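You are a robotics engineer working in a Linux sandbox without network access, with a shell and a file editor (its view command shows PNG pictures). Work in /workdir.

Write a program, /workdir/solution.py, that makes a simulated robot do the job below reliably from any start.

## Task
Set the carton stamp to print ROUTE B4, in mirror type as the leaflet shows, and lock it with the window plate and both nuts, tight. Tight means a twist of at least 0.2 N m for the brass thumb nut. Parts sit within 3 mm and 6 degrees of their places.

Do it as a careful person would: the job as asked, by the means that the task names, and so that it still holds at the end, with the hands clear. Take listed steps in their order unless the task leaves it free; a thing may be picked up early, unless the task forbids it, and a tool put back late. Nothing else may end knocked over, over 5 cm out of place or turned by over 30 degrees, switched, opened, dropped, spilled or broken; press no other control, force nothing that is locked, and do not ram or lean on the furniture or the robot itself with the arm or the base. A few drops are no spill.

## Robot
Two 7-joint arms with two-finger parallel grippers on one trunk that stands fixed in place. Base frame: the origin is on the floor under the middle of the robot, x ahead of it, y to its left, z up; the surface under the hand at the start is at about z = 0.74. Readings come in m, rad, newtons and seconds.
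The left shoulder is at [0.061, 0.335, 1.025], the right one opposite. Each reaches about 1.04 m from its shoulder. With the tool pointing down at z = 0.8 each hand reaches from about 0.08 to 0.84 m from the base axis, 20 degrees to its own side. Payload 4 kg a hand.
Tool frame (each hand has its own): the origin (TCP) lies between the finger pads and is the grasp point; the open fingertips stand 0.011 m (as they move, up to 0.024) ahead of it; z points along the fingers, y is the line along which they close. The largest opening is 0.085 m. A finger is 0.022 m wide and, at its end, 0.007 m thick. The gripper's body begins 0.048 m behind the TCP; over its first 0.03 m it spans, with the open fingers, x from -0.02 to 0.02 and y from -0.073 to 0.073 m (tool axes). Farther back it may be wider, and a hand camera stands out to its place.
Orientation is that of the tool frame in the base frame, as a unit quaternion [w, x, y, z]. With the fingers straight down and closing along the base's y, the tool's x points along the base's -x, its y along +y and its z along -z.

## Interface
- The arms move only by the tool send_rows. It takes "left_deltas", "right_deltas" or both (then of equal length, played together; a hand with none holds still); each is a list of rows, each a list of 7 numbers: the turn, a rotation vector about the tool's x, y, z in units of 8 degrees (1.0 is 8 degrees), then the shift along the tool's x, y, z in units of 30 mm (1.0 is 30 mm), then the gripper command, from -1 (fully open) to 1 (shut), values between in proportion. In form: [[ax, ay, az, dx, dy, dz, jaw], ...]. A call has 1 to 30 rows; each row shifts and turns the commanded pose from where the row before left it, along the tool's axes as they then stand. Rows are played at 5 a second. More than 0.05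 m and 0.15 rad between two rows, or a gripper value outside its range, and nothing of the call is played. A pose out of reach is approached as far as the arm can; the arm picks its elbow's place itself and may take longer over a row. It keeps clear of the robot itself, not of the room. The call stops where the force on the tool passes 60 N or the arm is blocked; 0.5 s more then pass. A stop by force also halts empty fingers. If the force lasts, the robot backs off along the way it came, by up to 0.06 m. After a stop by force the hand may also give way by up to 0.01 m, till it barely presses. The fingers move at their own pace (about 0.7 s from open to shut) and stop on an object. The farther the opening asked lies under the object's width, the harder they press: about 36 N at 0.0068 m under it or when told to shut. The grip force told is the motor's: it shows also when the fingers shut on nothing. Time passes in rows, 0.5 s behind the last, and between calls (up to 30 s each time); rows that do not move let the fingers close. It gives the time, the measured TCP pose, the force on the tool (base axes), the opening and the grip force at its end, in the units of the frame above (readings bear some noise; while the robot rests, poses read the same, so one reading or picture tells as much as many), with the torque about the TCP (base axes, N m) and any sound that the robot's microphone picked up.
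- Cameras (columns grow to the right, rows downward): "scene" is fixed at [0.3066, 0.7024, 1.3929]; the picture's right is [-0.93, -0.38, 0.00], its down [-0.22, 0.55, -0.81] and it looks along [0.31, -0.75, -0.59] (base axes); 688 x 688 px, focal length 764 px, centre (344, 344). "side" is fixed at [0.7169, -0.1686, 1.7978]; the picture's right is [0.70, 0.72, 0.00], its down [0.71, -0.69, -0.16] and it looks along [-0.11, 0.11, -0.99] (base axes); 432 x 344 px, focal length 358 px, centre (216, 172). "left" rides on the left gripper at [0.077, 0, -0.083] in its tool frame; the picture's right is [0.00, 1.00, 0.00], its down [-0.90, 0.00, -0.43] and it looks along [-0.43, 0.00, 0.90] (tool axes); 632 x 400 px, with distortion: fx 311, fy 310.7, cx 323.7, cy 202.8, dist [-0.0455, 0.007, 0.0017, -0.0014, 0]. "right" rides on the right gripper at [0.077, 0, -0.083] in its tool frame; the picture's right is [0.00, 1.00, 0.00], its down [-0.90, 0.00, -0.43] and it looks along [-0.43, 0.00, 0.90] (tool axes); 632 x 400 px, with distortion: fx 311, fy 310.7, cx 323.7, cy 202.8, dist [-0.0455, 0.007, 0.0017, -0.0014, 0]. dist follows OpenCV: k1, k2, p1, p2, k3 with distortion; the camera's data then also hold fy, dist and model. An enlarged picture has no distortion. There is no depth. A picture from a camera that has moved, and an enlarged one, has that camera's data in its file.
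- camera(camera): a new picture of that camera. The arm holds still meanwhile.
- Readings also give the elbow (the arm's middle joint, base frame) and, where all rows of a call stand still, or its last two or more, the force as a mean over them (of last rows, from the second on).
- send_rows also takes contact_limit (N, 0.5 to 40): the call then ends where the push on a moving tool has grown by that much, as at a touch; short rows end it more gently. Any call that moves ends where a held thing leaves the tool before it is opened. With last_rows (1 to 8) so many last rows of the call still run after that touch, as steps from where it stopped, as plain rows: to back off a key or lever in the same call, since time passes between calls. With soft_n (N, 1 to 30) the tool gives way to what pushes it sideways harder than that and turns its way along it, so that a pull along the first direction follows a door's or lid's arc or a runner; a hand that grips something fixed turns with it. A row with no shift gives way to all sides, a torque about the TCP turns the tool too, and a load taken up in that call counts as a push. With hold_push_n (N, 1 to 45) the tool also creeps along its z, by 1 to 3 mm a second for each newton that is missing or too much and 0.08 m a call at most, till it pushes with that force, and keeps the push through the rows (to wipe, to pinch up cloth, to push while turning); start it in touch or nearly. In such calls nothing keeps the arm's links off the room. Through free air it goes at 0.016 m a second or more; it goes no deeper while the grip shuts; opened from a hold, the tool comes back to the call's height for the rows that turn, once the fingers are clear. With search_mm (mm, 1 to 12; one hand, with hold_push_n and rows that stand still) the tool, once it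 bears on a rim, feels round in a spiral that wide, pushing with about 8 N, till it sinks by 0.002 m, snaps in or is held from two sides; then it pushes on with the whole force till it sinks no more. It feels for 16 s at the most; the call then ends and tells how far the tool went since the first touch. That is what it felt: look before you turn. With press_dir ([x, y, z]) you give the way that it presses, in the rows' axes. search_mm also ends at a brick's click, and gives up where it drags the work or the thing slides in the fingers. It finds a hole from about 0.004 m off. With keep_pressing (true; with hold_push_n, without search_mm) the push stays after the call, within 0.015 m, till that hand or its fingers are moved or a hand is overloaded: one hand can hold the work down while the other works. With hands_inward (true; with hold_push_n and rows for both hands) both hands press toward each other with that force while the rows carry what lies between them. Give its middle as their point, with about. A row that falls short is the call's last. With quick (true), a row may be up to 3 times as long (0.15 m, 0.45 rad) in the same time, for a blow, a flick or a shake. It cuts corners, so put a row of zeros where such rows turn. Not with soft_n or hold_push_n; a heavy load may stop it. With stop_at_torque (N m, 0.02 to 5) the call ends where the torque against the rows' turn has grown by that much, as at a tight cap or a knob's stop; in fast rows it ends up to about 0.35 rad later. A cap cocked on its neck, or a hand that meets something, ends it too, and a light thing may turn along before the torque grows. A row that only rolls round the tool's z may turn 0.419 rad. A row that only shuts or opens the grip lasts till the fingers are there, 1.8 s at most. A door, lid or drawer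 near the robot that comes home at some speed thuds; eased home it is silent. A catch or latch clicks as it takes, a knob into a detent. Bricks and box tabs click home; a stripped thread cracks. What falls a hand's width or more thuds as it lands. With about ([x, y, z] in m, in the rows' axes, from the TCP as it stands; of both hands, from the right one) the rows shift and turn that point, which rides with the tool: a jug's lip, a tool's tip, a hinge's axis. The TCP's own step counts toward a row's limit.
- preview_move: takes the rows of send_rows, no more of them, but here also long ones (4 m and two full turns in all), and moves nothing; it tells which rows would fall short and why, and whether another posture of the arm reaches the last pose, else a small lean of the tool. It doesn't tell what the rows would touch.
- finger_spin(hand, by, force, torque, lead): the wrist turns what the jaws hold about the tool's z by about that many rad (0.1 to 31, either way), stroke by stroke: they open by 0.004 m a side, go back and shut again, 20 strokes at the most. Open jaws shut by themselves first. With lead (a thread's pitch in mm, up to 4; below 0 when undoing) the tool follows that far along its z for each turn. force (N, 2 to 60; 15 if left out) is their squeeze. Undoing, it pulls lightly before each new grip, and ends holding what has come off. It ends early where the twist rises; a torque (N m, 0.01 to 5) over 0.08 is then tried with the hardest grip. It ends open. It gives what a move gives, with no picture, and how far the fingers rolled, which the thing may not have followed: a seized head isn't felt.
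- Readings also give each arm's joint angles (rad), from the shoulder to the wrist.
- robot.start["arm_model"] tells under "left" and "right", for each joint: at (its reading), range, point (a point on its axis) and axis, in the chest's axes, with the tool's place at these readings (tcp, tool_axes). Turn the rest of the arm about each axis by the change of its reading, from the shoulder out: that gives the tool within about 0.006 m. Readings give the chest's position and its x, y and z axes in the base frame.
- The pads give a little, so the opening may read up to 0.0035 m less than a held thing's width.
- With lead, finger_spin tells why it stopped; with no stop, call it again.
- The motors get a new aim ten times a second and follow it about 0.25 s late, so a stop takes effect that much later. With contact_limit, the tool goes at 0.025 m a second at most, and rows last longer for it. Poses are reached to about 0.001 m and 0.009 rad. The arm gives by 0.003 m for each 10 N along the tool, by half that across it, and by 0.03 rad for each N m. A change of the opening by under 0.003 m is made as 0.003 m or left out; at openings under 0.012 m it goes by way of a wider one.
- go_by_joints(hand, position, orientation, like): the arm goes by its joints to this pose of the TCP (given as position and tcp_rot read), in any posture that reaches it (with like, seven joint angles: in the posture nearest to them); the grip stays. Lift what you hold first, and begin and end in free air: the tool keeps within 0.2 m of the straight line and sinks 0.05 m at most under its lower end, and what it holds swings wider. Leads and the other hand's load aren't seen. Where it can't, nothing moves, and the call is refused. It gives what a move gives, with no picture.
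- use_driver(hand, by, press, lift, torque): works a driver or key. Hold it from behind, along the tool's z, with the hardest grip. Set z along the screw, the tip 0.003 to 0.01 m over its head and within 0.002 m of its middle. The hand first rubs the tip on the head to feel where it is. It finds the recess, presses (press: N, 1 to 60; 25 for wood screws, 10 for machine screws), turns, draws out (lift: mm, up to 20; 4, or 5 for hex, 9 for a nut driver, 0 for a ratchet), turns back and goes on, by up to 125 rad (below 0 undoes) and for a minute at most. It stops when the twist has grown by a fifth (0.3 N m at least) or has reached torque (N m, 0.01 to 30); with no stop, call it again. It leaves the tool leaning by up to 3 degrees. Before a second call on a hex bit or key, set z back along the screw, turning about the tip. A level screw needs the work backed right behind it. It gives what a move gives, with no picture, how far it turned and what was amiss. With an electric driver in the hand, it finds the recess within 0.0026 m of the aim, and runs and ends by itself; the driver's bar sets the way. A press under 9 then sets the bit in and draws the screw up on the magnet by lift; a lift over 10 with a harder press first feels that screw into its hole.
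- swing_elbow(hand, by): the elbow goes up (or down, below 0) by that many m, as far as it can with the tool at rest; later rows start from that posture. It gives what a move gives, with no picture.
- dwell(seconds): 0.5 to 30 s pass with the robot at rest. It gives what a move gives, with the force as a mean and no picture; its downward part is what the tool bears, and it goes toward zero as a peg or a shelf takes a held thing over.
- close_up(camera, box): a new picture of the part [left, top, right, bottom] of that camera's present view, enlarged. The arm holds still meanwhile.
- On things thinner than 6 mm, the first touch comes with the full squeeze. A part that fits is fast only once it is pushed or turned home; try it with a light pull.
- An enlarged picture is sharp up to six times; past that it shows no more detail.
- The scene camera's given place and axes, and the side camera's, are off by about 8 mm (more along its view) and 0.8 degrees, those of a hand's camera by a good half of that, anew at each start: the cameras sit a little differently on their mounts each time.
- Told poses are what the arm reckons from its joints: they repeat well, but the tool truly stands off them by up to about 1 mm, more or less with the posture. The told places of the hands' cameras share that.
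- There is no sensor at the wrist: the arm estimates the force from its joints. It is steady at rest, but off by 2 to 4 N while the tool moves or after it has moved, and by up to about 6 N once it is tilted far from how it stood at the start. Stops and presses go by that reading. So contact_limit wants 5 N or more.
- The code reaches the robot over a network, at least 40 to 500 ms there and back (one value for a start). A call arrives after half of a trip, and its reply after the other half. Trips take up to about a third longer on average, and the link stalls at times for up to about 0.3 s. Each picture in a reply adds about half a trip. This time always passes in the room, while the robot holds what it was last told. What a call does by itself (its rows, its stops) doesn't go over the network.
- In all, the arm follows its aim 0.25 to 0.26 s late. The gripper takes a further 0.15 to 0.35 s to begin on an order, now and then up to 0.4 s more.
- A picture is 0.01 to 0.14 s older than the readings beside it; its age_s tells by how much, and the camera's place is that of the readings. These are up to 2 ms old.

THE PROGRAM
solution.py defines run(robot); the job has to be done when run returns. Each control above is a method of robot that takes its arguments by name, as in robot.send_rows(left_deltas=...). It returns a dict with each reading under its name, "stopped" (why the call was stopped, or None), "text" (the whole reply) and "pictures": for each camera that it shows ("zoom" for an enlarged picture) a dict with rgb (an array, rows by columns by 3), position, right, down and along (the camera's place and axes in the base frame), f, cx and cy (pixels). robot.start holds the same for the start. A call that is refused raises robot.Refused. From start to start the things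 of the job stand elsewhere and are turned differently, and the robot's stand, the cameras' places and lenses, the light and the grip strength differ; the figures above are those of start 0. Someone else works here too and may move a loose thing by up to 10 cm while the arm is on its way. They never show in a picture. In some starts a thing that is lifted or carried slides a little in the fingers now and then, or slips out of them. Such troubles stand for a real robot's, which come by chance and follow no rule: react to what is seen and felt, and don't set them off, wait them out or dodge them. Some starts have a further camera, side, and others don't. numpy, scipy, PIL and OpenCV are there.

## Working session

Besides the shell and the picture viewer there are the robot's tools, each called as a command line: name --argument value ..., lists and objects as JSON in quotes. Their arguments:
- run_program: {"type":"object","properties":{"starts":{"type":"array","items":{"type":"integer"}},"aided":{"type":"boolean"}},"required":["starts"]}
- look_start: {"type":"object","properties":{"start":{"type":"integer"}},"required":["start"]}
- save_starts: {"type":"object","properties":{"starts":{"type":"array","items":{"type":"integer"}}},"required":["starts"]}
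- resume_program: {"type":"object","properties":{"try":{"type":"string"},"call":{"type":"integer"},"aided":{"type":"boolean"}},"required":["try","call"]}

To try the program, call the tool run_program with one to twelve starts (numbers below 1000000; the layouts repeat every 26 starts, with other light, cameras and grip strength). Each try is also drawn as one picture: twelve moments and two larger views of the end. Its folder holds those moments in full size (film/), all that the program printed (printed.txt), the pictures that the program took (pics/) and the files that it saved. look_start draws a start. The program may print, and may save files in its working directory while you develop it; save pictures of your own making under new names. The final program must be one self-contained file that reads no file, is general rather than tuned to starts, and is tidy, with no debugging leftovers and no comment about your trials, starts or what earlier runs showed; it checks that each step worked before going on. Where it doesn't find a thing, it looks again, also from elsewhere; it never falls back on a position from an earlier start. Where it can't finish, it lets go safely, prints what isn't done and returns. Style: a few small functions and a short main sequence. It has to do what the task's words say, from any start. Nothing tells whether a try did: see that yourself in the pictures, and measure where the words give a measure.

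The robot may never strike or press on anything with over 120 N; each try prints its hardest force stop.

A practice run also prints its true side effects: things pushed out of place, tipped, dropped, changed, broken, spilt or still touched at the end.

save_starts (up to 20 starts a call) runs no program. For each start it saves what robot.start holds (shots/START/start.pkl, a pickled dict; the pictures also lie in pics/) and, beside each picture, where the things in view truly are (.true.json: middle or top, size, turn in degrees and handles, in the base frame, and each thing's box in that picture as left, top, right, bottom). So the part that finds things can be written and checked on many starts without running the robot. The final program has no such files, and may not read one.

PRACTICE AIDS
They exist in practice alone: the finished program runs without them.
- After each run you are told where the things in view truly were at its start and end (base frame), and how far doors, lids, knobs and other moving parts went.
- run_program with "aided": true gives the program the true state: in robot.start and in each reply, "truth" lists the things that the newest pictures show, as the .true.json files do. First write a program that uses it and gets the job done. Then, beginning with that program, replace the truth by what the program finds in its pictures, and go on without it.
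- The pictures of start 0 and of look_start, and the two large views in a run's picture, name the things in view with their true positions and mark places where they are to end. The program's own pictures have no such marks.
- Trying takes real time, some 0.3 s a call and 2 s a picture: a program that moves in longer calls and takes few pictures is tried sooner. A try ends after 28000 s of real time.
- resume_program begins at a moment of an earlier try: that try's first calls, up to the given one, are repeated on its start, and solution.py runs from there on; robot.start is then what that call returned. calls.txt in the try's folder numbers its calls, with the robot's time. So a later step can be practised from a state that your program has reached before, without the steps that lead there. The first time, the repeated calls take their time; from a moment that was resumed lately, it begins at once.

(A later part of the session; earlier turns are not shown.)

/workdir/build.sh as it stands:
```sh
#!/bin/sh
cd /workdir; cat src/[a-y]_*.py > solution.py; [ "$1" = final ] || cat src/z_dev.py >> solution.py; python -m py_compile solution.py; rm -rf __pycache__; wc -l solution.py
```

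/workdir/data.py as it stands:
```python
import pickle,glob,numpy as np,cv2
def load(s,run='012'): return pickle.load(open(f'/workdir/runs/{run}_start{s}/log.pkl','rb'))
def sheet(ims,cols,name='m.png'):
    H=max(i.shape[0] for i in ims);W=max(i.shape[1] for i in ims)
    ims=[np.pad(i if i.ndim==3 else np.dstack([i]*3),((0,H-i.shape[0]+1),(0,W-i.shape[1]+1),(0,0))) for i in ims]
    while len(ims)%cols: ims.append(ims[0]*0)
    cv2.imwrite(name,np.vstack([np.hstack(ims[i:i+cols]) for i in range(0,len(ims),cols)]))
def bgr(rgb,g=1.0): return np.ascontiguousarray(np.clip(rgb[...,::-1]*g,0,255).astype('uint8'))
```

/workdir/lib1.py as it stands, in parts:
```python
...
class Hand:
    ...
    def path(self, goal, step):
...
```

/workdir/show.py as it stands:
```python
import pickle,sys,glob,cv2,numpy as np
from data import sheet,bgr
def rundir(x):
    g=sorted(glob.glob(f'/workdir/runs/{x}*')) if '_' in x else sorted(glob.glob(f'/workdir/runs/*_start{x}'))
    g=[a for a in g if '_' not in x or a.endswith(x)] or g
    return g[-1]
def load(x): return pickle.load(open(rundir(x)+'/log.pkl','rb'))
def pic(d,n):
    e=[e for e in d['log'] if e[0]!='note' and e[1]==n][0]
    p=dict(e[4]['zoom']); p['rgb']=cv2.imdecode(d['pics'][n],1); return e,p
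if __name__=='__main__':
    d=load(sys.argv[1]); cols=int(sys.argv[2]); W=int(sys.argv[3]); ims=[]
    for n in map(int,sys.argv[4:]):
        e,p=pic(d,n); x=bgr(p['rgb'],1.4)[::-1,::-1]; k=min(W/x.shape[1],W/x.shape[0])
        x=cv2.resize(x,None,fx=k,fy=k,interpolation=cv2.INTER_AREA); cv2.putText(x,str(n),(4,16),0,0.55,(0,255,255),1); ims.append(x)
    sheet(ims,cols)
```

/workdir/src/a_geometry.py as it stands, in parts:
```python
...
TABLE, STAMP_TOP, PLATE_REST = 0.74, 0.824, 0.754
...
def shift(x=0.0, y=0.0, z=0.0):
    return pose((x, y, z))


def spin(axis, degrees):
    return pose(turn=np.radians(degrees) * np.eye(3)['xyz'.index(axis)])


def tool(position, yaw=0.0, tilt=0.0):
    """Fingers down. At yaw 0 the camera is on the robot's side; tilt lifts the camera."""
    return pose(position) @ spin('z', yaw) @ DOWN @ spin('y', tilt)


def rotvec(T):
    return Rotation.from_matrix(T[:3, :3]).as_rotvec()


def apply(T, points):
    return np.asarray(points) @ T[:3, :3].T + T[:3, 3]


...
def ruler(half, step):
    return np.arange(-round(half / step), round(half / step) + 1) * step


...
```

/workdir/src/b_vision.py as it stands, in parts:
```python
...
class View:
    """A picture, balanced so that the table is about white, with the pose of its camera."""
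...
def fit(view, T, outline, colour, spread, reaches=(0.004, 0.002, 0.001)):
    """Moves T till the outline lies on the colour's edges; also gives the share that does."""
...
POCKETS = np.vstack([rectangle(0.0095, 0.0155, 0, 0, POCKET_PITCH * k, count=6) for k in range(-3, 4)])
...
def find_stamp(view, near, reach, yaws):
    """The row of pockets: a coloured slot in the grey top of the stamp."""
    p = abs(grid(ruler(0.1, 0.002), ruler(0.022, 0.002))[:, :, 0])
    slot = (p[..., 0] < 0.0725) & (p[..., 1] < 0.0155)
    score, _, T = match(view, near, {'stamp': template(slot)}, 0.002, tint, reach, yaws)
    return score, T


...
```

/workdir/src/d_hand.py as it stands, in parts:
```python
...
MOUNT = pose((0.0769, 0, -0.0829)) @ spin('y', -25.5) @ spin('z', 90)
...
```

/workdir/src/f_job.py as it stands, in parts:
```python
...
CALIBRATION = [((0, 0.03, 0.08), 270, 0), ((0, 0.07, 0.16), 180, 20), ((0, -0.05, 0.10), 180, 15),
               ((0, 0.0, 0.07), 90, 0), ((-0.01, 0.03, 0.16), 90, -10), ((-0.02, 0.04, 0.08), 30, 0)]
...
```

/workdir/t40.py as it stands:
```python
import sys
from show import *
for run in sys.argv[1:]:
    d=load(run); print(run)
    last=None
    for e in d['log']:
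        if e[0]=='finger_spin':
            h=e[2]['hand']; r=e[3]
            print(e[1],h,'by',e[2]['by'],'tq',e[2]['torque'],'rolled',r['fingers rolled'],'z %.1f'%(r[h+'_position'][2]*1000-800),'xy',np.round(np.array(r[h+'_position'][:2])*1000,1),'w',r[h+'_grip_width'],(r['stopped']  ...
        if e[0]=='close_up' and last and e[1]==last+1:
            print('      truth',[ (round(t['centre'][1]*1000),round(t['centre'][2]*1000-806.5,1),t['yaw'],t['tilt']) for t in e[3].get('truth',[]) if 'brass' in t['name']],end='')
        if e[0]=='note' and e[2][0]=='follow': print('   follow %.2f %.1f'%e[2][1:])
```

```bash
cd /workdir && python - <<'E'
from show import *
import re
d=load('023_start111')
for e in d['log']:
    if e[0]=='finger_spin' and e[1]>=316:
        h=e[2]['hand']; r=e[3]
        print(e[1],h,{k:v for k,v in r.items() if not k.startswith(('left','right','chest')) and k not in('text','truth')}, 'q7',r[h+'_joint angles'],'tq',r[h+'_torque'])
    if e[0]=='finger_spin' and e[1] in (322,): print(e[3]['text'])
E
python t40.py 023_start118 023_start113 023_start104 | grep -v "tq 0.06 rolled 12.497" | cut -c1-150
```

```text
316 left {'stopped': 'the twist at the wrist rose to the torque asked for', 't': 1026.2, 'fingers rolled': 11.362, 'strokes': 6} q7 [0.325, 1.159, -0.161, 0.494, 0.147, 1.489, 1.309] tq [0.08, -0.22, 0.1]
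322 left {'stopped': None, 't': 1094.9, 'fingers rolled': 6.772, 'strokes': 8} q7 [0.335, 1.175, -0.141, 0.463, 0.141, 1.511, 1.037] tq [-0.22, -0.03, -0.22]
t: 1094.9
left_position: [0.7155, 0.0832, 0.8597]
left_tcp_rot: [-0.005, 0.754, -0.657, -0.003]
left_ft_force: [0.1, 0.1, 2.2]
left_mean force: [0.1, 0.07, 2.16]
left_torque: [-0.22, -0.03, -0.22]
left_grip_width: 0.0374
left_grasp_force: 0.1
left_joint angles: [0.335, 1.175, -0.141, 0.463, 0.141, 1.511, 1.037]
left_elbow: [0.4278, 0.208, 1.188]
right_position: [0.4204, -0.3903, 0.9805]
right_tcp_rot: [-0.001, 0.706, 0.708, 0.0]
right_ft_force: [2.2, 0.3, 0.9]
right_mean force: [2.18, 0.22, 0.98]
right_torque: [0.18, 0.17, 0.07]
right_grip_width: 0.0371
right_grasp_force: 0.1
right_joint angles: [-0.358, 0.222, -0.227, 1.838, 0.054, 1.091, 1.684]
right_elbow: [0.143, -0.3669, 1.4359]
chest position: [-0.0001, 0.0001, 1.0247]
chest axes: [[1.0, 0.0, 0.0], [0.0, 1.0, 0.0], [0.0, 0.0, 1.0]]
fingers rolled: 6.772
strokes: 8
330 right {'stopped': 'the twist at the wrist rose to the torque asked for', 't': 1123.8, 'fingers rolled': 0.716, 'strokes': 2} q7 [0.25, 1.087, -0.103, 0.649, 0.094, 1.408, 0.726] tq [0.0, 0.13, -0.06]
338 left {'stopped': None, 't': 1214.2, 'fingers rolled': 6.772, 'strokes': 10} q7 [0.332, 1.166, -0.134, 0.482, 0.129, 1.496, 1.065] tq [-0.03, -0.14, 0.04]
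358 right {'stopped': None, 't': 1293.1, 'fingers rolled': -7.994, 'strokes': 4} q7 [0.18, 1.105, -0.356, 0.651, 0.321, 1.417, 2.11] tq [-0.13, 0.05, 0.01]
366 left {'stopped': 'the twist at the wrist rose to the torque asked for', 't': 1325.7, 'fingers rolled': 2.059, 'strokes': 3} q7 [0.288, 1.194, -0.372, 0.45, 0.342, 1.531, 2.724] tq [0.25, 0.07, -0.2]
374 right {'stopped': 'it turns too hard, or the strokes slip, at about 0.22 N m', 't': 1370.6, 'fingers rolled': 3.77, 'strokes': 4} q7 [0.318, 1.084, 0.141, 0.651, -0.126, 1.415, -0.766] tq [-0.37, 0.27, -0.02]
382 left {'stopped': 'the twist at the wrist rose to the torque asked for', 't': 1397.1, 'fingers rolled': 0.017, 'strokes': 2} q7 [0.36, 1.173, 0.01, 0.461, -0.01, 1.511, 0.464] tq [0.05, 0.11, -0.14]
402 left {'stopped': None, 't': 1479.4, 'fingers rolled': -7.994, 'strokes': 4} q7 [0.396, 1.162, 0.169, 0.478, -0.155, 1.508, -1.213] tq [-0.06, -0.07, -0.13]
410 right {'stopped': 'the twist at the wrist rose to the torque asked for', 't': 1511.2, 'fingers rolled': 1.065, 'strokes': 2} q7 [0.26, 1.082, -0.058, 0.654, 0.049, 1.405, 0.148] tq [-0.13, 0.04, 0.04]
418 left {'stopped': None, 't': 1592.8, 'fingers rolled': 12.497, 'strokes': 6} q7 [0.344, 1.173, -0.054, 0.461, 0.038, 1.511, 0.311] tq [0.11, 0.13, -0.11]
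426 right {'stopped': 'the twist at the wrist rose to the torque asked for', 't': 1618.8, 'fingers rolled': 0.367, 'strokes': 2} q7 [0.265, 1.086, -0.042, 0.649, 0.038, 1.408, 0.01] tq [-0.09, 0.08, 0.12]
447 right {'stopped': None, 't': 1703.5, 'fingers rolled': -7.994, 'strokes': 4} q7 [0.18, 1.11, -0.367, 0.632, 0.33, 1.436, 2.11] tq [-0.04, 0.21, 0.03]
023_start118
      truth [(-142, 36.5, -79.0, 0), (90, -60.5, 74.0, 180)]   follow 1.00 37.1
      truth [(-141, 34.5, -79.0, 0), (90, -60.5, 74.0, 180)]   follow 1.00 34.5
      truth [(-142, 31.5, -79.0, 0), (90, -60.5, 74.0, 180)]   follow 1.00 31.8
313 right by 12.5 tq 0.06 rolled 4.451 z 60.2 xy [ 665.6 -141.7] w 0.0372 the twist at the wrist rose to the torque asked for
      truth [(-142, 30.5, 22.0, 0), (90, -60.5, 74.0, 180)]   follow 1.00 30.5
319 right by -5.5 tq 1 rolled -5.498 z 60.8 xy [ 665.  -142.1] w 0.0388 
      truth [(-142, 31.5, -25.0, 0), (90, -60.5, 74.0, 180)]   follow 0.97 31.9
      truth [(-142, 31.5, -25.0, 0), (82, 36.5, -109.0, 0)]   follow 0.96 36.9
404 left by 12.5 tq 0.06 rolled 12.043 z 62.6 xy [665.5  82.4] w 0.0372 
      truth [(-142, 31.5, -25.0, 0), (82, 34.5, -82.0, 0)]   follow 1.00 34.4
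410 left by 12.5 tq 0.06 rolled 12.043 z 61.9 xy [664.5  82. ] w 0.0391 
      truth [(-142, 31.5, -25.0, 0), (82, 31.5, -37.0, 0)]   follow 0.58 30.9
416 left by 12.5 tq 0.06 rolled 0.052 z 59.7 xy [665.4  82.4] w 0.0388 the twist at the wrist rose to the torque asked for
      truth [(-142, 31.5, -25.0, 0), (82, 31.5, -56.0, 0)]   follow 1.00 32.2
422 left by 12.5 tq 0.35 rolled 2.845 z 60.7 xy [665.1  83. ] w 0.0384 the twist at the wrist rose to the torque asked for
      truth [(-142, 31.5, -25.0, 0), (82, 31.5, -161.0, 0)]   follow 0.74 31.4
430 right by 12.5 tq 0.35 rolled 7.662 z 59.4 xy [ 664.6 -142.2] w 0.0384 
      truth [(-142, 31.5, -68.0, 0), (82, 31.5, -161.0, 0)]   follow 0.51 32.1
439 left by 12.5 tq 0.35 rolled 0.035 z 59.6 xy [665.6  81.8] w 0.0376 the twist at the wrist rose to the torque asked for
      truth [(-142, 31.5, -68.0, 0), (82, 31.5, -161.0, 0)]   follow 1.00 31.0
458 right by -8 tq 1 rolled -7.994 z 62.8 xy [ 665.9 -142.7] w 0.0384 
      truth [(-142, 33.5, 15.0, 0), (82, 31.5, -161.0, 0)]   follow 0.99 33.4
466 left by 12.5 tq 0.35 rolled 5.76 z 58.7 xy [665.3  82.2] w 0.0369 the twist at the wrist rose to the torque asked for
      truth [(-142, 33.5, 15.0, 0), (82, 31.5, 98.0, 0)]   follow 1.00 30.6
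474 right by 12.5 tq 0.35 rolled 3.543 z 60.7 xy [ 664.4 -141.8] w 0.0372 it turns too hard, or the strokes slip, at about 0.31 N m
      truth [(-142, 32.5, 127.0, 0), (82, 31.5, 99.0, 0)]   follow 0.88 33.3
482 left by 12.5 tq 0.35 rolled 0.209 z 60.1 xy [665.1  82.9] w 0.0384 the twist at the wrist rose to the torque asked for
      truth [(-142, 32.5, 127.0, 0), (82, 31.5, 99.0, 0)]   follow 1.00 31.3
023_start113
      truth [(-192, 36.5, 100.0, 0), (56, -60.5, 71.0, 0)]   follow 1.00 36.1
      truth [(-192, 34.5, 116.0, 0), (56, -60.5, 71.0, 0)]   follow 1.00 33.5
      truth [(-192, 31.5, 116.0, 0), (56, -60.5, 71.0, 0)]   follow 1.00 31.9
453 right by 12.5 tq 0.06 rolled 4.503 z 60.4 xy [ 664.8 -191.5] w 0.0365 the twist at the wrist rose to the torque asked for
      truth [(-192, 30.5, -161.0, 0), (56, -60.5, 71.0, 0)]   follow 1.00 32.6
459 right by -5.5 tq 1 rolled -5.498 z 62.7 xy [ 664.3 -192.2] w 0.036 
      truth [(-192, 31.5, 157.0, 0), (56, -60.5, 71.0, 0)]   follow 0.47 31.7
477 left by 12.5 tq 0.06 rolled 12.217 z 63.3 xy [663.5  32.9] w 0.0389 
      truth [(-191, 31.5, 157.0, 0), (33, 36.5, 122.0, 0)]   follow 1.00 36.1
483 left by 12.5 tq 0.06 rolled 12.392 z 63.6 xy [664.5  32.5] w 0.0372 
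      truth [(-192, 31.5, 157.0, 0), (32, 34.5, 136.0, 0)]   follow 1.00 34.0
489 left by 12.5 tq 0.06 rolled 11.868 z 60.6 xy [664.7  32.2] w 0.0377 the twist at the wrist rose to the torque asked for
      truth [(-192, 31.5, 157.0, 0), (32, 31.5, 153.0, 0)]   follow 1.00 30.9
495 left by 12.5 tq 0.35 rolled 2.217 z 59.2 xy [664.9  32.2] w 0.0391 the twist at the wrist rose to the torque asked for
      truth [(-192, 31.5, 157.0, 0), (32, 31.5, 51.0, 0)]   follow 1.00 30.9
503 right by 12.5 tq 0.35 rolled 0.035 z 60.4 xy [ 665.3 -191.5] w 0.036 the twist at the wrist rose to the torque asked for
      truth [(-192, 31.5, 139.0, 0), (32, 31.5, 50.0, 0)]   follow 1.00 33.0
511 left by 12.5 tq 0.35 rolled 0.663 z 59.0 xy [664.1  32.4] w 0.0379 the twist at the wrist rose to the torque asked for
      truth [(-192, 31.5, 139.0, 0), (32, 31.5, 50.0, 0)]   follow 1.00 31.2
023_start104
      truth [(164, -60.5, -94.0, 0), (-141, 36.5, 149.0, 0)]   follow 0.93 36.8
      truth [(164, -60.5, -94.0, 0), (-141, 34.5, 161.0, 0)]   follow 0.71 34.5
      truth [(164, -60.5, -94.0, 0), (-141, 31.5, 162.0, 0)]   follow 1.00 31.8
268 right by 12.5 tq 0.06 rolled 4.625 z 59.3 xy [ 664.9 -141.9] w 0.0364 the twist at the wrist rose to the torque asked for
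      truth [(164, -60.5, -94.0, 0), (-142, 30.5, -118.0, 0)]   follow 0.93 31.9
274 right by -5.5 tq 1 rolled -5.498 z 61.0 xy [ 664.4 -142. ] w 0.0372 
      truth [(164, -60.5, -94.0, 0), (-142, 31.5, -159.0, 0)]   follow 1.00 31.6
      truth [(82, 36.5, -92.0, 0), (-142, 31.5, -159.0, 0)]   follow 0.68 37.0
296 left by 12.5 tq 0.06 rolled 12.043 z 63.5 xy [665.   81.9] w 0.0388 
      truth [(82, 34.5, -63.0, 0), (-142, 31.5, -159.0, 0)]   follow 0.96 34.3
302 left by 12.5 tq 0.06 rolled 11.711 z 61.0 xy [664.8  81.9] w 0.0364 the twist at the wrist rose to the torque asked for
      truth [(82, 31.5, -37.0, 0), (-142, 31.5, -159.0, 0)]   follow 1.00 31.5
308 left by 12.5 tq 0.35 rolled 1.85 z 59.7 xy [664.5  82.1] w 0.0393 the twist at the wrist rose to the torque asked for
      truth [(82, 31.5, -132.0, 0), (-142, 31.5, -159.0, 0)]   follow 0.96 31.7
316 right by 12.5 tq 0.35 rolled 0.716 z 60.5 xy [ 665.1 -141.4] w 0.036 the twist at the wrist rose to the torque asked for
      truth [(82, 31.5, -132.0, 0), (-142, 31.5, 173.0, 0)]   follow 1.00 32.2
324 left by 12.5 tq 0.35 rolled 0.367 z 61.0 xy [665.4  82. ] w 0.0393 the twist at the wrist rose to the torque asked for
      truth [(82, 31.5, -135.0, 0), (-142, 31.5, 173.0, 0)]   follow 0.99 31.2
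```

```bash
cd /workdir && python - <<'E'
from show import *
import glob
for r in sorted(glob.glob('runs/02[123]_*')):
    d=pickle.load(open(r+'/log.pkl','rb'))
    s=[]
    for e in d['log']:
        if e[0]=='finger_spin' and e[2]['torque']>0.1 and e[2]['by']>0:
            st=e[3]['stopped'] or ''
            s.append('%s%.1f%s'%(e[2]['hand'][0],e[3]['fingers rolled'],'T' if 'asked' in st else ('S'+st[-8:-4] if 'slip' in st else '?'+st)))
    g={h:max([e[3].get(h+'_grasp_force',0) for e in d['log'] if e[0]!='note']) for h in ('left','right')}
    print(r[5:],g,' '.join(s))
E
python show.py 023_start111 4 380 317 323 339 367 403 419 331 375
```

```text
021_start46 {'left': 22.5, 'right': 22.3} l3.1T r2.8T l11.9T
021_start47 {'left': 36.4, 'right': 36.5} l1.8T r0.3T l0.4T
021_start48 {'left': 44.5, 'right': 44.7} l2.5T r1.0T l0.0T
021_start49 {'left': 30.3, 'right': 30.5} l1.9T r0.3T l0.4T
021_start50 {'left': 42.4, 'right': 42.2} l2.2T r0.5T l0.0T
021_start51 {'left': 39.4, 'right': 39.3} l1.8T r1.0T l0.0T
021_start53 {'left': 30.0, 'right': 29.9} 
021_start55 {'left': 31.3, 'right': 31.2} l2.3T r3.7T l0.0T
021_start56 {'left': 35.4, 'right': 35.1} l2.8T r0.4T l0.4T
021_start57 {'left': 35.6, 'right': 35.3} l1.9T r0.3T l0.2T
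022_start37 {'left': 43.3, 'right': 43.0} l1.7T l0.4T l0.0T
022_start53 {'left': 30.5, 'right': 30.3} l1.9T r0.7T l0.7T
022_start72 {'left': 31.4, 'right': 31.4} l1.9T l0.3T l0.4T
023_start104 {'left': 43.3, 'right': 43.6} l1.9T r0.7T l0.4T
023_start106 {'left': 25.5, 'right': 25.6} 
023_start110 {'left': 21.3, 'right': 21.6} r3.1T r1.1T r2.6T
023_start111 {'left': 26.4, 'right': 26.3} l6.8? r0.7T l6.8? l2.1T r3.8S0.22 l0.0T r1.1T l12.5? r0.4T
023_start112 {'left': 41.6, 'right': 41.5} l1.9T r1.0T l0.0T
023_start113 {'left': 43.3, 'right': 43.7} l2.2T r0.0T l0.7T
023_start114 {'left': 40.6, 'right': 40.4} l0.8T r0.5T l0.8T
023_start116 {'left': 30.7, 'right': 30.4} l2.2T r1.0T l6.0T
023_start117 {'left': 43.4, 'right': 43.2} l2.2T r0.5T l0.8T
023_start118 {'left': 27.7, 'right': 27.5} l2.8T r7.7? l0.0T l5.8T r3.5S0.31 l0.2T
023_start119 {'left': 28.5, 'right': 28.4} l5.6T r0.0T l0.4T
023_start120 {'left': 38.3, 'right': 38.1} l1.9T r0.0T l0.8T
```

View /workdir/m.png

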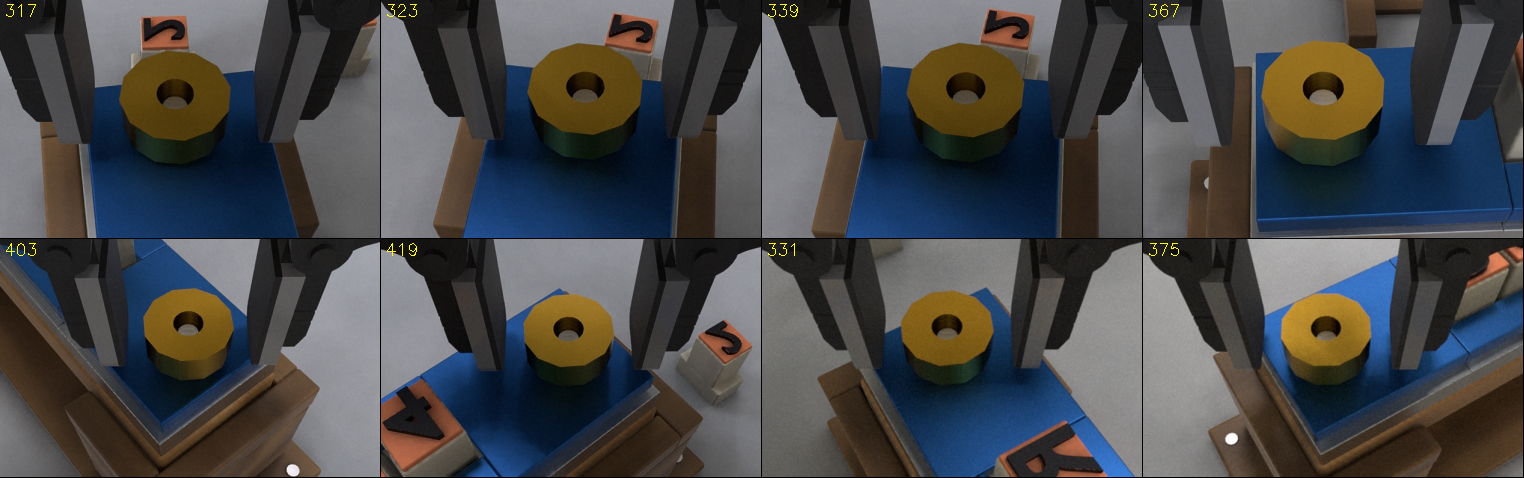

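```bash
cd /workdir && cat > t41.py <<'E'
from show import *
import glob,sys
for r in sorted(sum([glob.glob('runs/%s*'%a) for a in sys.argv[1:]],[])):
    d=pickle.load(open(r+'/log.pkl','rb'))
    s=[];yaw={};last=None
    for e in d['log']:
        if e[0]=='finger_spin': last=e
        if e[0]=='close_up' and last and e[1]==last[1]+1:
            h=last[2]['hand']; y=last[3][h+'_position'][1]
            ts=[t for t in e[3].get('truth',[]) if 'brass' in t['name'] and abs(t['centre'][1]-y)<0.01]
            if not ts: continue
            t=ts[0]; key=round(y/0.1); key=min(yaw,key=lambda k:abs(k-y)) if yaw and min(abs(k-y) for k in yaw)<0.02 else y
            st=last[3]['stopped'] or ''
            if key in yaw and last[2]['torque']>0.1 and last[2]['by']>0:
                s.append('%s%.1f%s:%d(%.0f)'%(h[0],last[3]['fingers rolled'],'T' if 'asked' in st else ('S'+st[-8:-4] if 'slip' in st else '?'+st),(yaw[key]-t['yaw']+20)%360-20,t['centre'][2]*1000-800))
            yaw[key]=t['yaw']
    g=max([e[3].get('left_grasp_force',0) for e in d['log'] if e[0]!='note'])
    print(r[5:],g,' '.join(s))
E
python t41.py 021 022 023 | sort -k2 -n
```

```text
023_start110 21.3 r3.1T:83(38) r1.1T:38(38) r2.6T:1(38)
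021_start46 22.5 l3.1T:111(38) r2.8T:30(38) l11.9T:1(38)
023_start106 25.5 
023_start111 26.4 l6.8?:106(38) r0.7T:30(38) l6.8?:1(38) l2.1T:65(38) r3.8S0.22:300(39) l0.0T:0(38) r1.1T:41(39) l12.5?:1(38) r0.4T:9(39)
023_start118 27.7 l2.8T:105(38) r7.7?:43(38) l0.0T:0(38) l5.8T:101(38) r3.5S0.31:248(39) l0.2T:-1(38)
023_start119 28.5 l5.6T:120(38) r0.0T:18(38) l0.4T:0(38)
021_start53 30.0 
021_start49 30.3 l1.9T:101(38) r0.3T:22(38) l0.4T:1(38)
022_start53 30.5 l1.9T:108(38) r0.7T:31(38) l0.7T:0(38)
023_start116 30.7 l2.2T:104(38) r1.0T:33(38) l6.0T:2(38)
021_start55 31.3 l2.3T:109(38) r3.7T:56(38) l0.0T:0(38)
022_start72 31.4 l1.9T:105(38) l0.3T:23(38) l0.4T:0(38)
021_start56 35.4 l2.8T:80(38) r0.4T:16(38) l0.4T:0(38)
021_start57 35.6 l1.9T:104(38) r0.3T:24(38) l0.2T:0(38)
021_start47 36.4 l1.8T:109(38) r0.3T:23(38) l0.4T:1(38)
023_start120 38.3 l1.9T:99(38) r0.0T:13(38) l0.8T:0(38)
021_start51 39.4 l1.8T:99(38) r1.0T:30(38) l0.0T:1(38)
023_start114 40.6 l0.8T:54(38) r0.5T:35(38) l0.8T:0(38)
023_start112 41.6 l1.9T:88(38) r1.0T:31(38) l0.0T:0(38)
021_start50 42.4 l2.2T:107(38) r0.5T:31(38) l0.0T:1(38)
022_start37 43.3 l1.7T:84(38) l0.4T:10(38) l0.0T:0(38)
023_start104 43.3 l1.9T:95(38) r0.7T:28(38) l0.4T:3(38)
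023_start113 43.3 l2.2T:102(38) r0.0T:18(38) l0.7T:1(38)
023_start117 43.4 l2.2T:115(38) r0.5T:34(38) l0.8T:1(38)
021_start48 44.5 l2.5T:110(38) r1.0T:26(38) l0.0T:0(38)
```

```bash
cd /workdir && cat > solution.py <<'E'
import numpy as np
def nut(robot):
    r=robot.close_up(camera='left',box=[200,100,440,300])
    return [(t['yaw'],t['centre'][2]) for t in r['truth'] if 'brass' in t['name'] and t['centre'][1]>0]
def run(robot):
    print(nut(robot))
    for k in range(4):
        r=robot.finger_spin(hand='left',by=4,torque=0.35,force=60,lead=0.3)
        print(r['stopped'],r['fingers rolled'],r['strokes'],r['left_position'],r['left_joint angles'][6],nut(robot))
    for k in range(3):
        r=robot.send_rows(left_deltas=[[0,0,0,0,0,0,1]]*4); print('shut',r['left_torque'],r['left_grasp_force'],r['left_grip_width'])
        for j in range(4):
            r=robot.send_rows(left_deltas=[[0,0,0.3,0,0,0,1]]*4+[[0,0,0,0,0,0,1]]*2); print('  roll',r['left_torque'],r['left_grip_width'])
        r=robot.send_rows(left_deltas=[[0,0,0,0,0,0,0.1]]*4); print('open',r['left_torque'],nut(robot))
        for j in range(2):
            r=robot.send_rows(left_deltas=[[0,0,0.3,0,0,0,0.1]]*4+[[0,0,0,0,0,0,0.1]]*2); print('  free roll',r['left_torque'])
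        r=robot.send_rows(left_deltas=[[0,0,-0.6,0,0,0,0.1]]*11)
E
```

```text
(no output)
```

resume_program --try "runs/023_start111" --call 317 --aided true

```text
start 111: the program ran to its end; ended at 1193 s after 39 calls; force stops 0; side effects: none; picture: runs/024_start111/film.png
truly, at the start (base frame, m): letter r block middle [0.561, 0.288, 0.758], turned 158.0 degrees; letter o block middle [0.743, -0.333, 0.758], turned -68.0 degrees; letter u block middle [0.571, -0.226, 0.758], turned 71.0 degrees; letter t block middle [0.744, 0.247, 0.758], turned 99.0 degrees; letter e block middle [0.566, -0.079, 0.758], turned -120.0 degrees; letter b block middle [0.55, 0.064, 0.758], turned 104.0 degrees; figure four block middle [0.749, -0.243, 0.758], turned 130.0 degrees; window plate middle [0.845, -0.03, 0.757], turned -90.0 degrees; brass thumb nut middle [0.607, 0.068, 0.746], turned -97.0 degrees; brass thumb nut middle [0.548, 0.122, 0.746], turned -36.0 degrees; figure seven block middle [0.685, -0.29, 0.758], turned -95.0 degrees; carton stamp middle [0.715, -0.03, 0.795], turned -90.0 degrees
truly, at the end (base frame, m): letter r block middle [0.714, -0.093, 0.832], turned -91.0 degrees; letter o block middle [0.715, -0.072, 0.832], turned -90.0 degrees; letter u block middle [0.714, -0.051, 0.832], turned -90.0 degrees; letter t block middle [0.714, -0.03, 0.832], turned -90.0 degrees; letter e block middle [0.715, -0.009, 0.832], turned -90.0 degrees; letter b block middle [0.715, 0.012, 0.832], turned -90.0 degrees; figure four block middle [0.715, 0.033, 0.832], turned -90.0 degrees; window plate middle [0.714, -0.031, 0.829], turned -90.0 degrees; brass thumb nut middle [0.715, 0.082, 0.838], turned -135.0 degrees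; brass thumb nut middle [0.714, -0.142, 0.838], turned 22.0 degrees; carton stamp middle [0.715, -0.03, 0.795], turned -90.0 degrees; figure two block middle [0.725, 0.17, 0.758], turned -96.0 degrees; letter a block middle [0.805, 0.17, 0.758], turned -88.0 degrees; leaflet middle [1.008, -0.095, 0.873], turned -87.0 degrees; arch post middle [0.82, 0.408, 0.817], turned 90.0 degrees; figure seven block middle [0.685, -0.29, 0.758], turned -95.0 degrees
[(-30.0, 0.838)]
the twist at the wrist rose to the torque asked for 1.239 3 [0.7145, 0.083, 0.8618] -0.084 [(-128.0, 0.838)]
the twist at the wrist rose to the torque asked for 0.035 2 [0.7145, 0.0831, 0.8619] -0.009 [(-130.0, 0.838)]
None 3.997 5 [0.7162, 0.0826, 0.8613] 1.054 [(-132.0, 0.838)]
None 3.997 3 [0.716, 0.0831, 0.8612] 2.002 [(-133.0, 0.838)]
shut [0.11, -0.11, -0.07] 25.6 0.0255
  roll [0.13, -0.06, -0.16] 0.0252
  roll [0.52, 0.12, 0.08] 0.0245
  roll [0.1, 0.08, 0.1] 0.0255
  roll [0.08, -0.05, 0.1] 0.0259
open [0.14, -0.07, -0.09] [(-134.0, 0.838)]
  free roll [0.32, 0.16, -0.11]
  free roll [0.09, 0.14, -0.18]
shut [0.12, 0.2, -0.15] 25.8 0.0255
  roll [0.02, -0.06, -0.2] 0.0245
  roll [-0.16, -0.15, 0.15] 0.0248
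  roll [0.09, -0.12, -0.14] 0.0255
  roll [0.3, 0.08, -0.29] 0.0259
open [0.28, 0.19, -0.28] [(-135.0, 0.838)]
  free roll [0.02, -0.21, -0.19]
  free roll [0.1, 0.05, -0.15]
shut [0.16, 0.16, -0.19] 26.1 0.0252
  roll [0.37, 0.1, 0.0] 0.0241
  roll [0.28, 0.13, 0.1] 0.0252
  roll [0.35, 0.17, 0.12] 0.0259
  roll [-0.05, -0.06, -0.01] 0.0255
open [-0.08, 0.05, -0.09] [(-135.0, 0.838)]
  free roll [0.08, -0.04, -0.11]
  free roll [0.21, 0.2, -0.15]
```

```bash
cd /workdir && cat > solution.py <<'E'
import numpy as np
def nut(r):
    return [t['yaw'] for t in r['truth'] if 'brass' in t['name'] and t['centre'][1]>0]
def look(robot): return nut(robot.close_up(camera='left',box=[200,100,440,300]))
def run(robot):
    print(look(robot), robot.start['left_joint angles'])
    print('free',[robot.send_rows(left_deltas=[[0,0,0.3,0,0,0,0.1]]*2+[[0,0,0,0,0,0,0.1]]*2)['left_torque'][2] for j in range(8)])
    robot.send_rows(left_deltas=[[0,0,-0.8,0,0,0,0.1]]*(6+12))
    for k in range(2):
        r=robot.send_rows(left_deltas=[[0,0,0,0,0,0,1]]*4); print('shut',r['left_torque'],r['left_grasp_force'],r['left_grip_width'])
        for j in range(5):
            z=[robot.send_rows(left_deltas=[[0,0,0.3,0,0,0,1]]*2+[[0,0,0,0,0,0,1]]*2)['left_torque'][2] for i in range(4)]
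            print('  roll',z,look(robot))
        r=robot.send_rows(left_deltas=[[0,0,0,0,0,0,0.1]]*4); print('open',r['left_torque'],look(robot))
        r=robot.send_rows(left_deltas=[[0,0,-0.8,0,0,0,0.1]]*15)
E
```

```text
(no output)
```

resume_program --try "runs/023_start104" --call 303 --aided true

```text
start 104: the program ran to its end; ended at 1060 s after 68 calls; force stops 0; side effects: none; picture: runs/025_start104/film.png
truly, at the start (base frame, m): letter r block middle [0.757, 0.256, 0.758], turned 67.0 degrees; letter o block middle [0.566, -0.081, 0.758], turned -172.0 degrees; letter u block middle [0.575, -0.205, 0.758], turned -36.0 degrees; letter t block middle [0.505, 0.314, 0.758], turned 169.0 degrees; letter e block middle [0.798, -0.314, 0.758], turned 180.0 degrees; letter b block middle [0.571, 0.135, 0.758], turned 108.0 degrees; figure four block middle [0.546, -0.016, 0.758], turned -115.0 degrees; window plate middle [0.795, -0.03, 0.757], turned -90.0 degrees; brass thumb nut middle [0.496, 0.164, 0.746], turned -94.0 degrees; brass thumb nut middle [0.499, -0.194, 0.746], turned 141.0 degrees; carton stamp middle [0.665, -0.03, 0.795], turned -90.0 degrees; figure seven block middle [0.635, -0.29, 0.758], turned -95.0 degrees; figure two block middle [0.675, 0.17, 0.758], turned -96.0 degrees
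truly, at the end (base frame, m): letter r block middle [0.664, -0.093, 0.832], turned -91.0 degrees; letter o block middle [0.664, -0.072, 0.832], turned -90.0 degrees; letter u block middle [0.664, -0.051, 0.832], turned -90.0 degrees; letter t block middle [0.664, -0.03, 0.832], turned -90.0 degrees; letter e block middle [0.665, -0.009, 0.832], turned -90.0 degrees; letter b block middle [0.664, 0.013, 0.832], turned -90.0 degrees; figure four block middle [0.665, 0.033, 0.832], turned -90.0 degrees; window plate middle [0.664, -0.031, 0.829], turned -90.0 degrees; brass thumb nut middle [0.665, 0.082, 0.838], turned -151.0 degrees; brass thumb nut middle [0.665, -0.142, 0.838], turned -159.0 degrees; carton stamp middle [0.665, -0.03, 0.795], turned -90.0 degrees; figure two block middle [0.675, 0.17, 0.758], turned -96.0 degrees; letter a block middle [0.755, 0.17, 0.758], turned -88.0 degrees; figure seven block middle [0.635, -0.29, 0.758], turned -95.0 degrees; leaflet middle [0.97, -0.057, 0.873], turned -90.0 degrees; arch post middle [0.77, 0.408, 0.817], turned 90.0 degrees
[-37.0] [0.25, 1.035, -0.403, 0.822, 0.349, 1.347, 1.815]
free [-0.06, -0.07, 0.08, -0.01, 0.08, 0.03, 0.18, 0.1]
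shut [-0.49, 0.25, 0.21] 43.0 0.024
  roll [0.14, 0.23, 0.12, 0.03] [-56.0]
  roll [0.02, 0.15, 0.11, 0.27] [-75.0]
  roll [0.21, 0.2, 0.18, 0.27] [-94.0]
  roll [0.26, 0.39, 0.4, 0.29] [-112.0]
  roll [0.31, 0.43, 0.59, 0.12] [-130.0]
open [0.09, -0.04, 0.0] [-130.0]
shut [-0.38, 0.18, 0.09] 42.3 0.0245
  roll [0.5, 0.52, 0.64, 0.57] [-142.0]
  roll [0.67, 0.62, 0.55, 0.56] [-148.0]
  roll [0.35, 0.29, 0.31, 0.11] [-149.0]
  roll [-0.11, 0.28, 0.57, 0.56] [-150.0]
  roll [0.62, 0.57, 0.4, 0.19] [-151.0]
open [-0.22, 0.21, 0.06] [-151.0]
```

```bash
cd /workdir && ./build.sh >/dev/null && cat > t42.py <<'E'
import sys,glob,pickle,os
from show import *
os.chdir('/workdir/tmp'); sys.path.insert(0,'/workdir')
import solution as S
from solution import *
np.set_printoptions(precision=1,suppress=True,linewidth=200)
def views_of(d,hand):
    es=[e for e in d['log'] if e[0]=='close_up' and e[2]['camera']==hand][:7]
    return es,[View(pic(d,e[1])[1],d['cal'][hand][0],np.eye(4)) for e in es]
if __name__=='__main__':
  for r in sys.argv[1:]:
    d=load(r)
    for hand in ('left','right'):
        es,vs=views_of(d,hand)
        true=[t for t in es[0][3]['truth'] if t['name']=='carton stamp'][0]['centre']
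        _,stamp=find_stamp(vs[0],shift(0.65,0,STAMP_TOP)@spin('z',-90),0.3,range(-40,41,4))
        sh=[]
        for view in vs[1:]:
            T = max((find_stamp(view, stamp @ shift(z=z), 0.03, range(-4, 5, 2)) for z in ruler(0.02, 0.004)),key=lambda found: found[0])[1]
            share, T = fit(view, T, POCKETS, brown, (0.01, 0.01, 0.01, 0.02, 0.02, 0.05), (0.006, 0.003, 0.001))
            sh.append('%.2f %s'%(share,(T[:3,3]-(true[0],true[1],STAMP_TOP))*1000))
        T=d['cal'][hand][2]
        print(r,hand,(T[:2,3]-true[:2])*1000,'yaw %.2f'%(np.degrees(rotvec(T)[2])+90),d['cal'][hand][1][:3,3]*1000,'|',' '.join(sh))
E
python t42.py $(ls runs | grep -E '^023_')
```

```text
023_start104 left [1.  0.1] yaw -0.09 [-3.6 -0.9  0.1] | 1.00 [ 3.7 -0.3  0.1] 1.00 [ 0.6 -2.1 -0.5] 1.00 [ 0.4 -2.4  0.2] 1.00 [-1.7  0.4  0.8] 0.95 [-1.1  0.3  0.1] 1.00 [0.4 2.4 0.3]
023_start104 right [0.  0.4] yaw -0.01 [ 3.1 -1.7  4.9] | 1.00 [3.3 0.  5.4] 1.00 [-1.7  3.5  6. ] 1.00 [-1.2  3.7  5.3] 1.00 [-3.2  0.9  5.9] 0.46 [-3.2 -8.8  5.6] 1.00 [-2.  -2.3  5.7]
023_start106 left [-2.  -0.4] yaw -0.54 [ 4.8 -0.7  9.3] | 1.00 [-6.6  1.2  9.9] 1.00 [-4.3  4.2  9.7] 1.00 [-3.6  4.3 10.8] 0.98 [ 2.6 -2.3 10.7] 0.82 [ 3.7 16.3  9.9] 1.00 [-1.2 -5.5 11. ]
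023_start106 right [-0.8 -0.2] yaw -0.09 [-0.8 -0.2 -4.2] | 1.00 [-2.6  3.2 -2.4] 1.00 [-4.9 -2.6 -3.9] 1.00 [-4.1 -2.3 -3.8] 1.00 [ 1.2 -3.5 -2.5] 0.95 [ 1.4 -4.6 -2.3] 1.00 [ 3.4 -0.5 -2.7]
023_start110 left [-0.   0.5] yaw 0.10 [ 1.1 -5.1 -0.9] | 1.00 [-0.6 -4.3  0.9] 1.00 [-5.3  0.9  0.4] 1.00 [-4.2  1.  -0.3] 0.99 [0.6 5.1 1. ] 1.00 [-0.9  4.7  1.7] 1.00 [3.7 2.2 0.6]
023_start110 right [-0.1  0.6] yaw 0.17 [ 5.4  2.6 -1.9] | 1.00 [ 6.9 -0.4 -1.9] 1.00 [ 1.7  7.9 -0.8] 1.00 [ 1.   7.6 -2.1] 1.00 [-6.7  1.7 -2.1] 0.46 [ -7.1 -10.2  -2.1] 1.00 [-4.  -5.1 -2.7]
023_start111 left [ 0.1 -0.2] yaw 0.10 [ 2.2 -2.6 -4.4] | 1.00 [ 0.2 -3.5 -3.9] 1.00 [-0.2 -0.4 -3.9] 1.00 [-2.3  0.1 -4.9] 1.00 [ 1.2  2.3 -3.4] 1.00 [ 1.4  2.1 -2.8] 1.00 [ 3.9  1.  -3.6]
023_start111 right [ 0.2 -0.3] yaw 0.14 [-4.8  0.3 -2.3] | 0.98 [-2.6  2.  -2.4] 1.00 [-1.6 -2.1 -1.6] 1.00 [-1.2 -2.9 -2.6] 0.99 [ 3.3 -1.9 -1.7] 0.94 [ 2.9 -2.5 -1.6] 1.00 [ 3.3  1.  -2.2]
023_start112 left [ 0.7 -0. ] yaw -0.13 [-1.8 -1.1 -2.7] | 0.99 [ 2.  -3.  -0.9] 1.00 [-2.2 -1.  -1.8] 1.00 [-1.9 -1.2 -1.7] 1.00 [-0.6  2.8 -1.2] 0.48 [-0.7 20.8 -1.2] 1.00 [ 2.8  2.6 -1.9]
023_start112 right [-0.4  0.4] yaw 0.13 [ 1.4  1.2 12.1] | 1.00 [ 0.9 -5.5 11.2] 1.00 [-0.4  1.9 12.5] 1.00 [ 2.2  1.9 11.8] 1.00 [-2.4  5.2 11.1] 1.00 [-4.2  6.1 10. ] 1.00 [-6.   1.7 10.7]
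023_start113 left [0.6 1. ] yaw 0.05 [-2.4 -5.8  0.9] | 1.00 [ 2.6 -4.3  3.1] 1.00 [-5.1 -1.   1.4] 1.00 [-5.  -1.1  2.8] 0.98 [-1.8  5.8  3.3] 1.00 [-1.7  5.8  3.8] 1.00 [4.1 5.4 3.3]
023_start113 right [-0.4  0.5] yaw 0.23 [ -6.2  -1.6 -10. ] | 1.00 [-5.8  7.5 -8.3] 1.00 [-4.8 -4.6 -9.4] 1.00 [-5.  -4.8 -9.1] 0.99 [ 5.1 -6.1 -7.7] 0.46 [  4.9 -23.4  -6.7] 1.00 [ 8.1  1.7 -7.8]
023_start114 left [-0.3  1.1] yaw -0.17 [-0.6 -0.9  3.5] | 1.00 [0.9 2.3 3.4] 1.00 [ 0.1 -0.3  3.7] 1.00 [-0.6 -0.3  3.7] 1.00 [-1.4 -0.2  4.1] 0.45 [-1.1 14.9  2.3] 1.00 [-1.5  1.6  3.8]
023_start114 right [-0.7 -0.6] yaw -0.12 [0.8 1.6 1.8] | 0.99 [ 0.3 -1.9  1.5] 1.00 [-0.7  0.6  1.5] 1.00 [0.3 0.3 1.9] 1.00 [-1.7  1.   1.7] 0.94 [-2.   0.6  0.9] 1.00 [-2.4 -0.9  1.2]
023_start116 left [-0.5 -1.9] yaw -0.39 [ 2.4  2.3 -3.7] | 0.99 [-1.3 -1.1 -3.9] 1.00 [ 1.9 -1.5 -3.4] 1.00 [ 0.7 -1.2 -4.1] 1.00 [ 0.6 -2.4 -4. ] 0.45 [ 0.8 14.4 -5.1] 1.00 [-0.  -3.  -4.2]
023_start116 right [0.2 0.2] yaw 0.03 [ 2.4 -2.7 -5.6] | 1.00 [ 3.5  6.3 -2.9] 0.99 [-4.7  3.6 -3.7] 1.00 [-5.2  3.4 -4.5] 1.00 [-3.  -5.7 -2.6] 0.96 [-2.6 -6.8 -2.3] 1.00 [ 4.2 -5.7 -3.5]
023_start117 left [0.4 0.8] yaw -0.04 [ 4.2 -3.3 -3.4] | 1.00 [-3.6 -4.1 -2.1] 0.99 [-3.9  4.4 -3.3] 1.00 [-3.4  4.7 -2.9] 0.97 [ 4.3  5.4 -2. ] 0.45 [ 4.1 20.9 -3.9] 0.99 [ 6.  -0.2 -1.6]
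023_start117 right [-0.6 -0.2] yaw 0.21 [ 2.3  2.1 -1.5] | 1.00 [ 1.3 -1.1 -1.8] 0.98 [ 1.2  0.8 -0.1] 1.00 [ 0.4  1.6 -1.4] 1.00 [-2.2  1.1 -1. ] 0.46 [ -2.2 -13.8  -1.4] 1.00 [-2.  -1.2 -1.6]
023_start118 left [0.6 1.2] yaw -0.09 [-0.6 -2.4 -5. ] | 1.00 [-0.2 -3.3 -3.7] 1.00 [-2.4  2.4 -5. ] 1.00 [-2.3  2.  -4.3] 1.00 [ 1.   5.3 -3.4] 0.93 [ 1.3  5.8 -3.2] 1.00 [ 4.1  2.7 -3.3]
023_start118 right [0.3 0.2] yaw 0.11 [  2.4   0.4 -11.8] | 1.00 [  5.    4.  -11.2] 1.00 [  1.5   5.3 -10.7] 0.99 [ -0.8   5.  -11.7] 1.00 [ -4.   -3.6 -10.7] 0.94 [ -3.9  -5.4 -10.2] 1.00 [  2.1  -5.4 -11.4]
023_start119 left [0.5 0. ] yaw -0.23 [6.3 0.3 1.1] | 0.99 [-5.2 -0.9  1.9] 1.00 [-1.   5.6  1.6] 1.00 [-1.3  5.8  2. ] 0.99 [6.4 0.7 2.2] 0.84 [ 6.9 21.   2. ] 1.00 [ 4.4 -4.8  2.6]
023_start119 right [ 0.6 -0.2] yaw 0.16 [-3.3 -4.  -0.3] | 0.99 [-2.7  4.   1.5] 1.00 [-3.8 -3.7  0.3] 1.00 [-4.1 -3.5  0.9] 0.99 [ 4.1 -4.3  1.9] 0.45 [  4.5 -19.2   3.2] 1.00 [6.  0.5 2. ]
023_start120 left [1.  0.4] yaw 0.02 [-2.1  2.4  6. ] | 1.00 [2.8 4.5 5.9] 1.00 [ 2.5 -0.8  6.5] 1.00 [ 2.8 -1.1  6.1] 1.00 [-0.6 -3.3  5.1] 0.45 [-0.1 11.5  4.4] 1.00 [-2.8 -0.   4.9]
023_start120 right [-0.4  0.1] yaw -0.00 [ 1.3 -0.6  5.6] | 1.00 [ 1.1 -1.9  5. ] 0.99 [0.4 1.8 6. ] 1.00 [-0.3  1.8  5.6] 1.00 [-2.4  2.2  5.5] 1.00 [-2.3  2.7  5.3] 1.00 [-2.3 -0.1  5.3]
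```

```bash
cd /workdir && python - <<'E'
from show import *
d=load('023_start106'); print([e[1] for e in d['log'] if e[0]=='close_up'][:8])
import subprocess
subprocess.run(['python','show.py','023_start106','3','480']+[str(e[1]) for e in d['log'] if e[0]=='close_up'][1:7])
E
```

```text
[5, 7, 9, 11, 13, 15, 17, 20]
```

View /workdir/m.png

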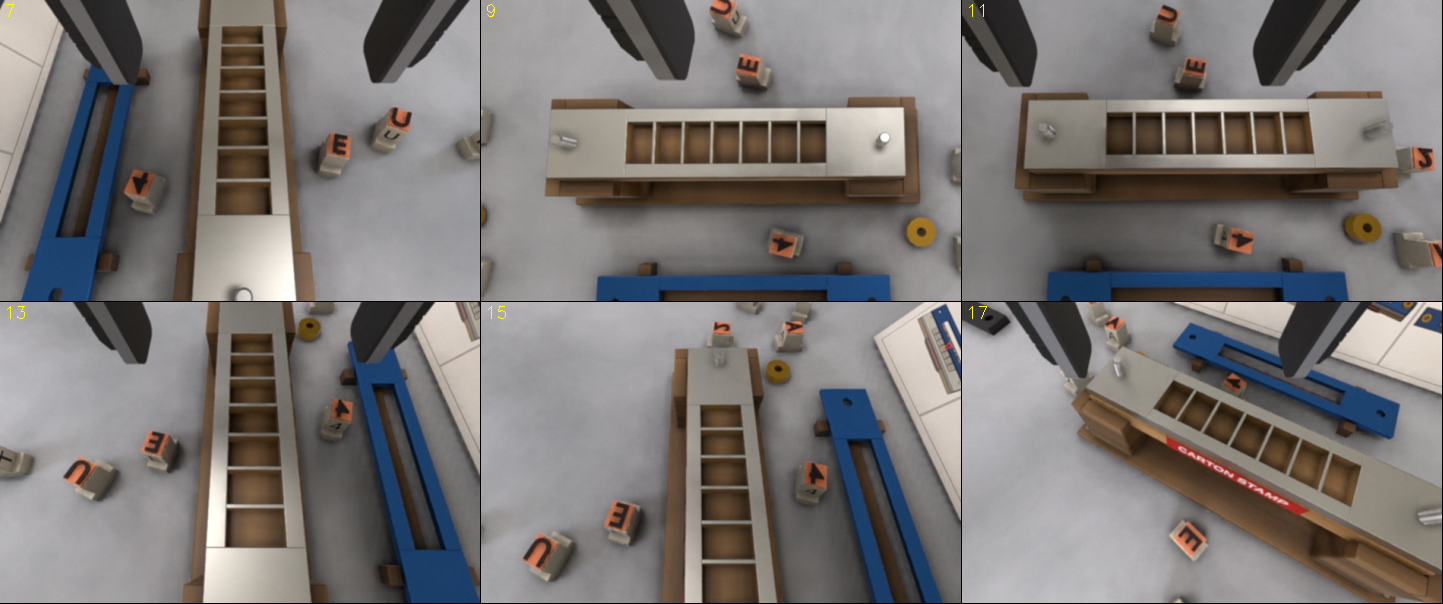

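```bash
cd /workdir && python - <<'E'
import os,sys
os.chdir('/workdir/tmp'); sys.path.insert(0,'/workdir')
from solution import *
np.set_printoptions(precision=0,suppress=True)
stamp=shift(0.665,0,STAMP_TOP)@spin('z',-90)
for off,yaw,tilt in CALIBRATION+[((-0.01,-0.01,0.16),90,-10),((-0.01,-0.02,0.16),90,-10)]:
    T=tool(stamp[:3,3]+off,yaw,tilt)@MOUNT
    p=apply(inv(T)@stamp,[(-0.073,0,0),(0.073,0,0)])
    print(off,yaw,tilt,(311*p[:,:2]/p[:,2:]+(323,202)).tolist())
E
```

```text
(0, 0.03, 0.08) 270 0 [[323.00000000000017, 125.93127260878701], [323.00000000000017, 329.7981659332712]]
(0, 0.07, 0.16) 180 20 [[319.50815532130997, 223.3981615809715], [489.4445963508938, 223.39816158097148]]
(0, -0.05, 0.1) 180 15 [[137.53640706228194, 225.36522498586433], [357.68018404526435, 225.3652249858643]]
(0, 0.0, 0.07) 90 0 [[323.0, 308.67537014752776], [323.0, 63.28092236686257]]
(-0.01, 0.03, 0.16) 90 -10 [[311.1820646099412, 173.41706206877603], [305.5649876548032, -47.40250404151246]]
(-0.02, 0.04, 0.08) 30 0 [[352.67689482152537, 249.60810780035325], [117.54473307791349, 133.26603020817174]]
(-0.01, -0.01, 0.16) 90 -10 [[312.140585658429, 211.0986184592488], [307.57378153075547, 31.56757161092122]]
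(-0.01, -0.02, 0.16) 90 -10 [[312.356404040035, 219.58291051461504], [308.00567829429264, 48.546376902430666]]
```

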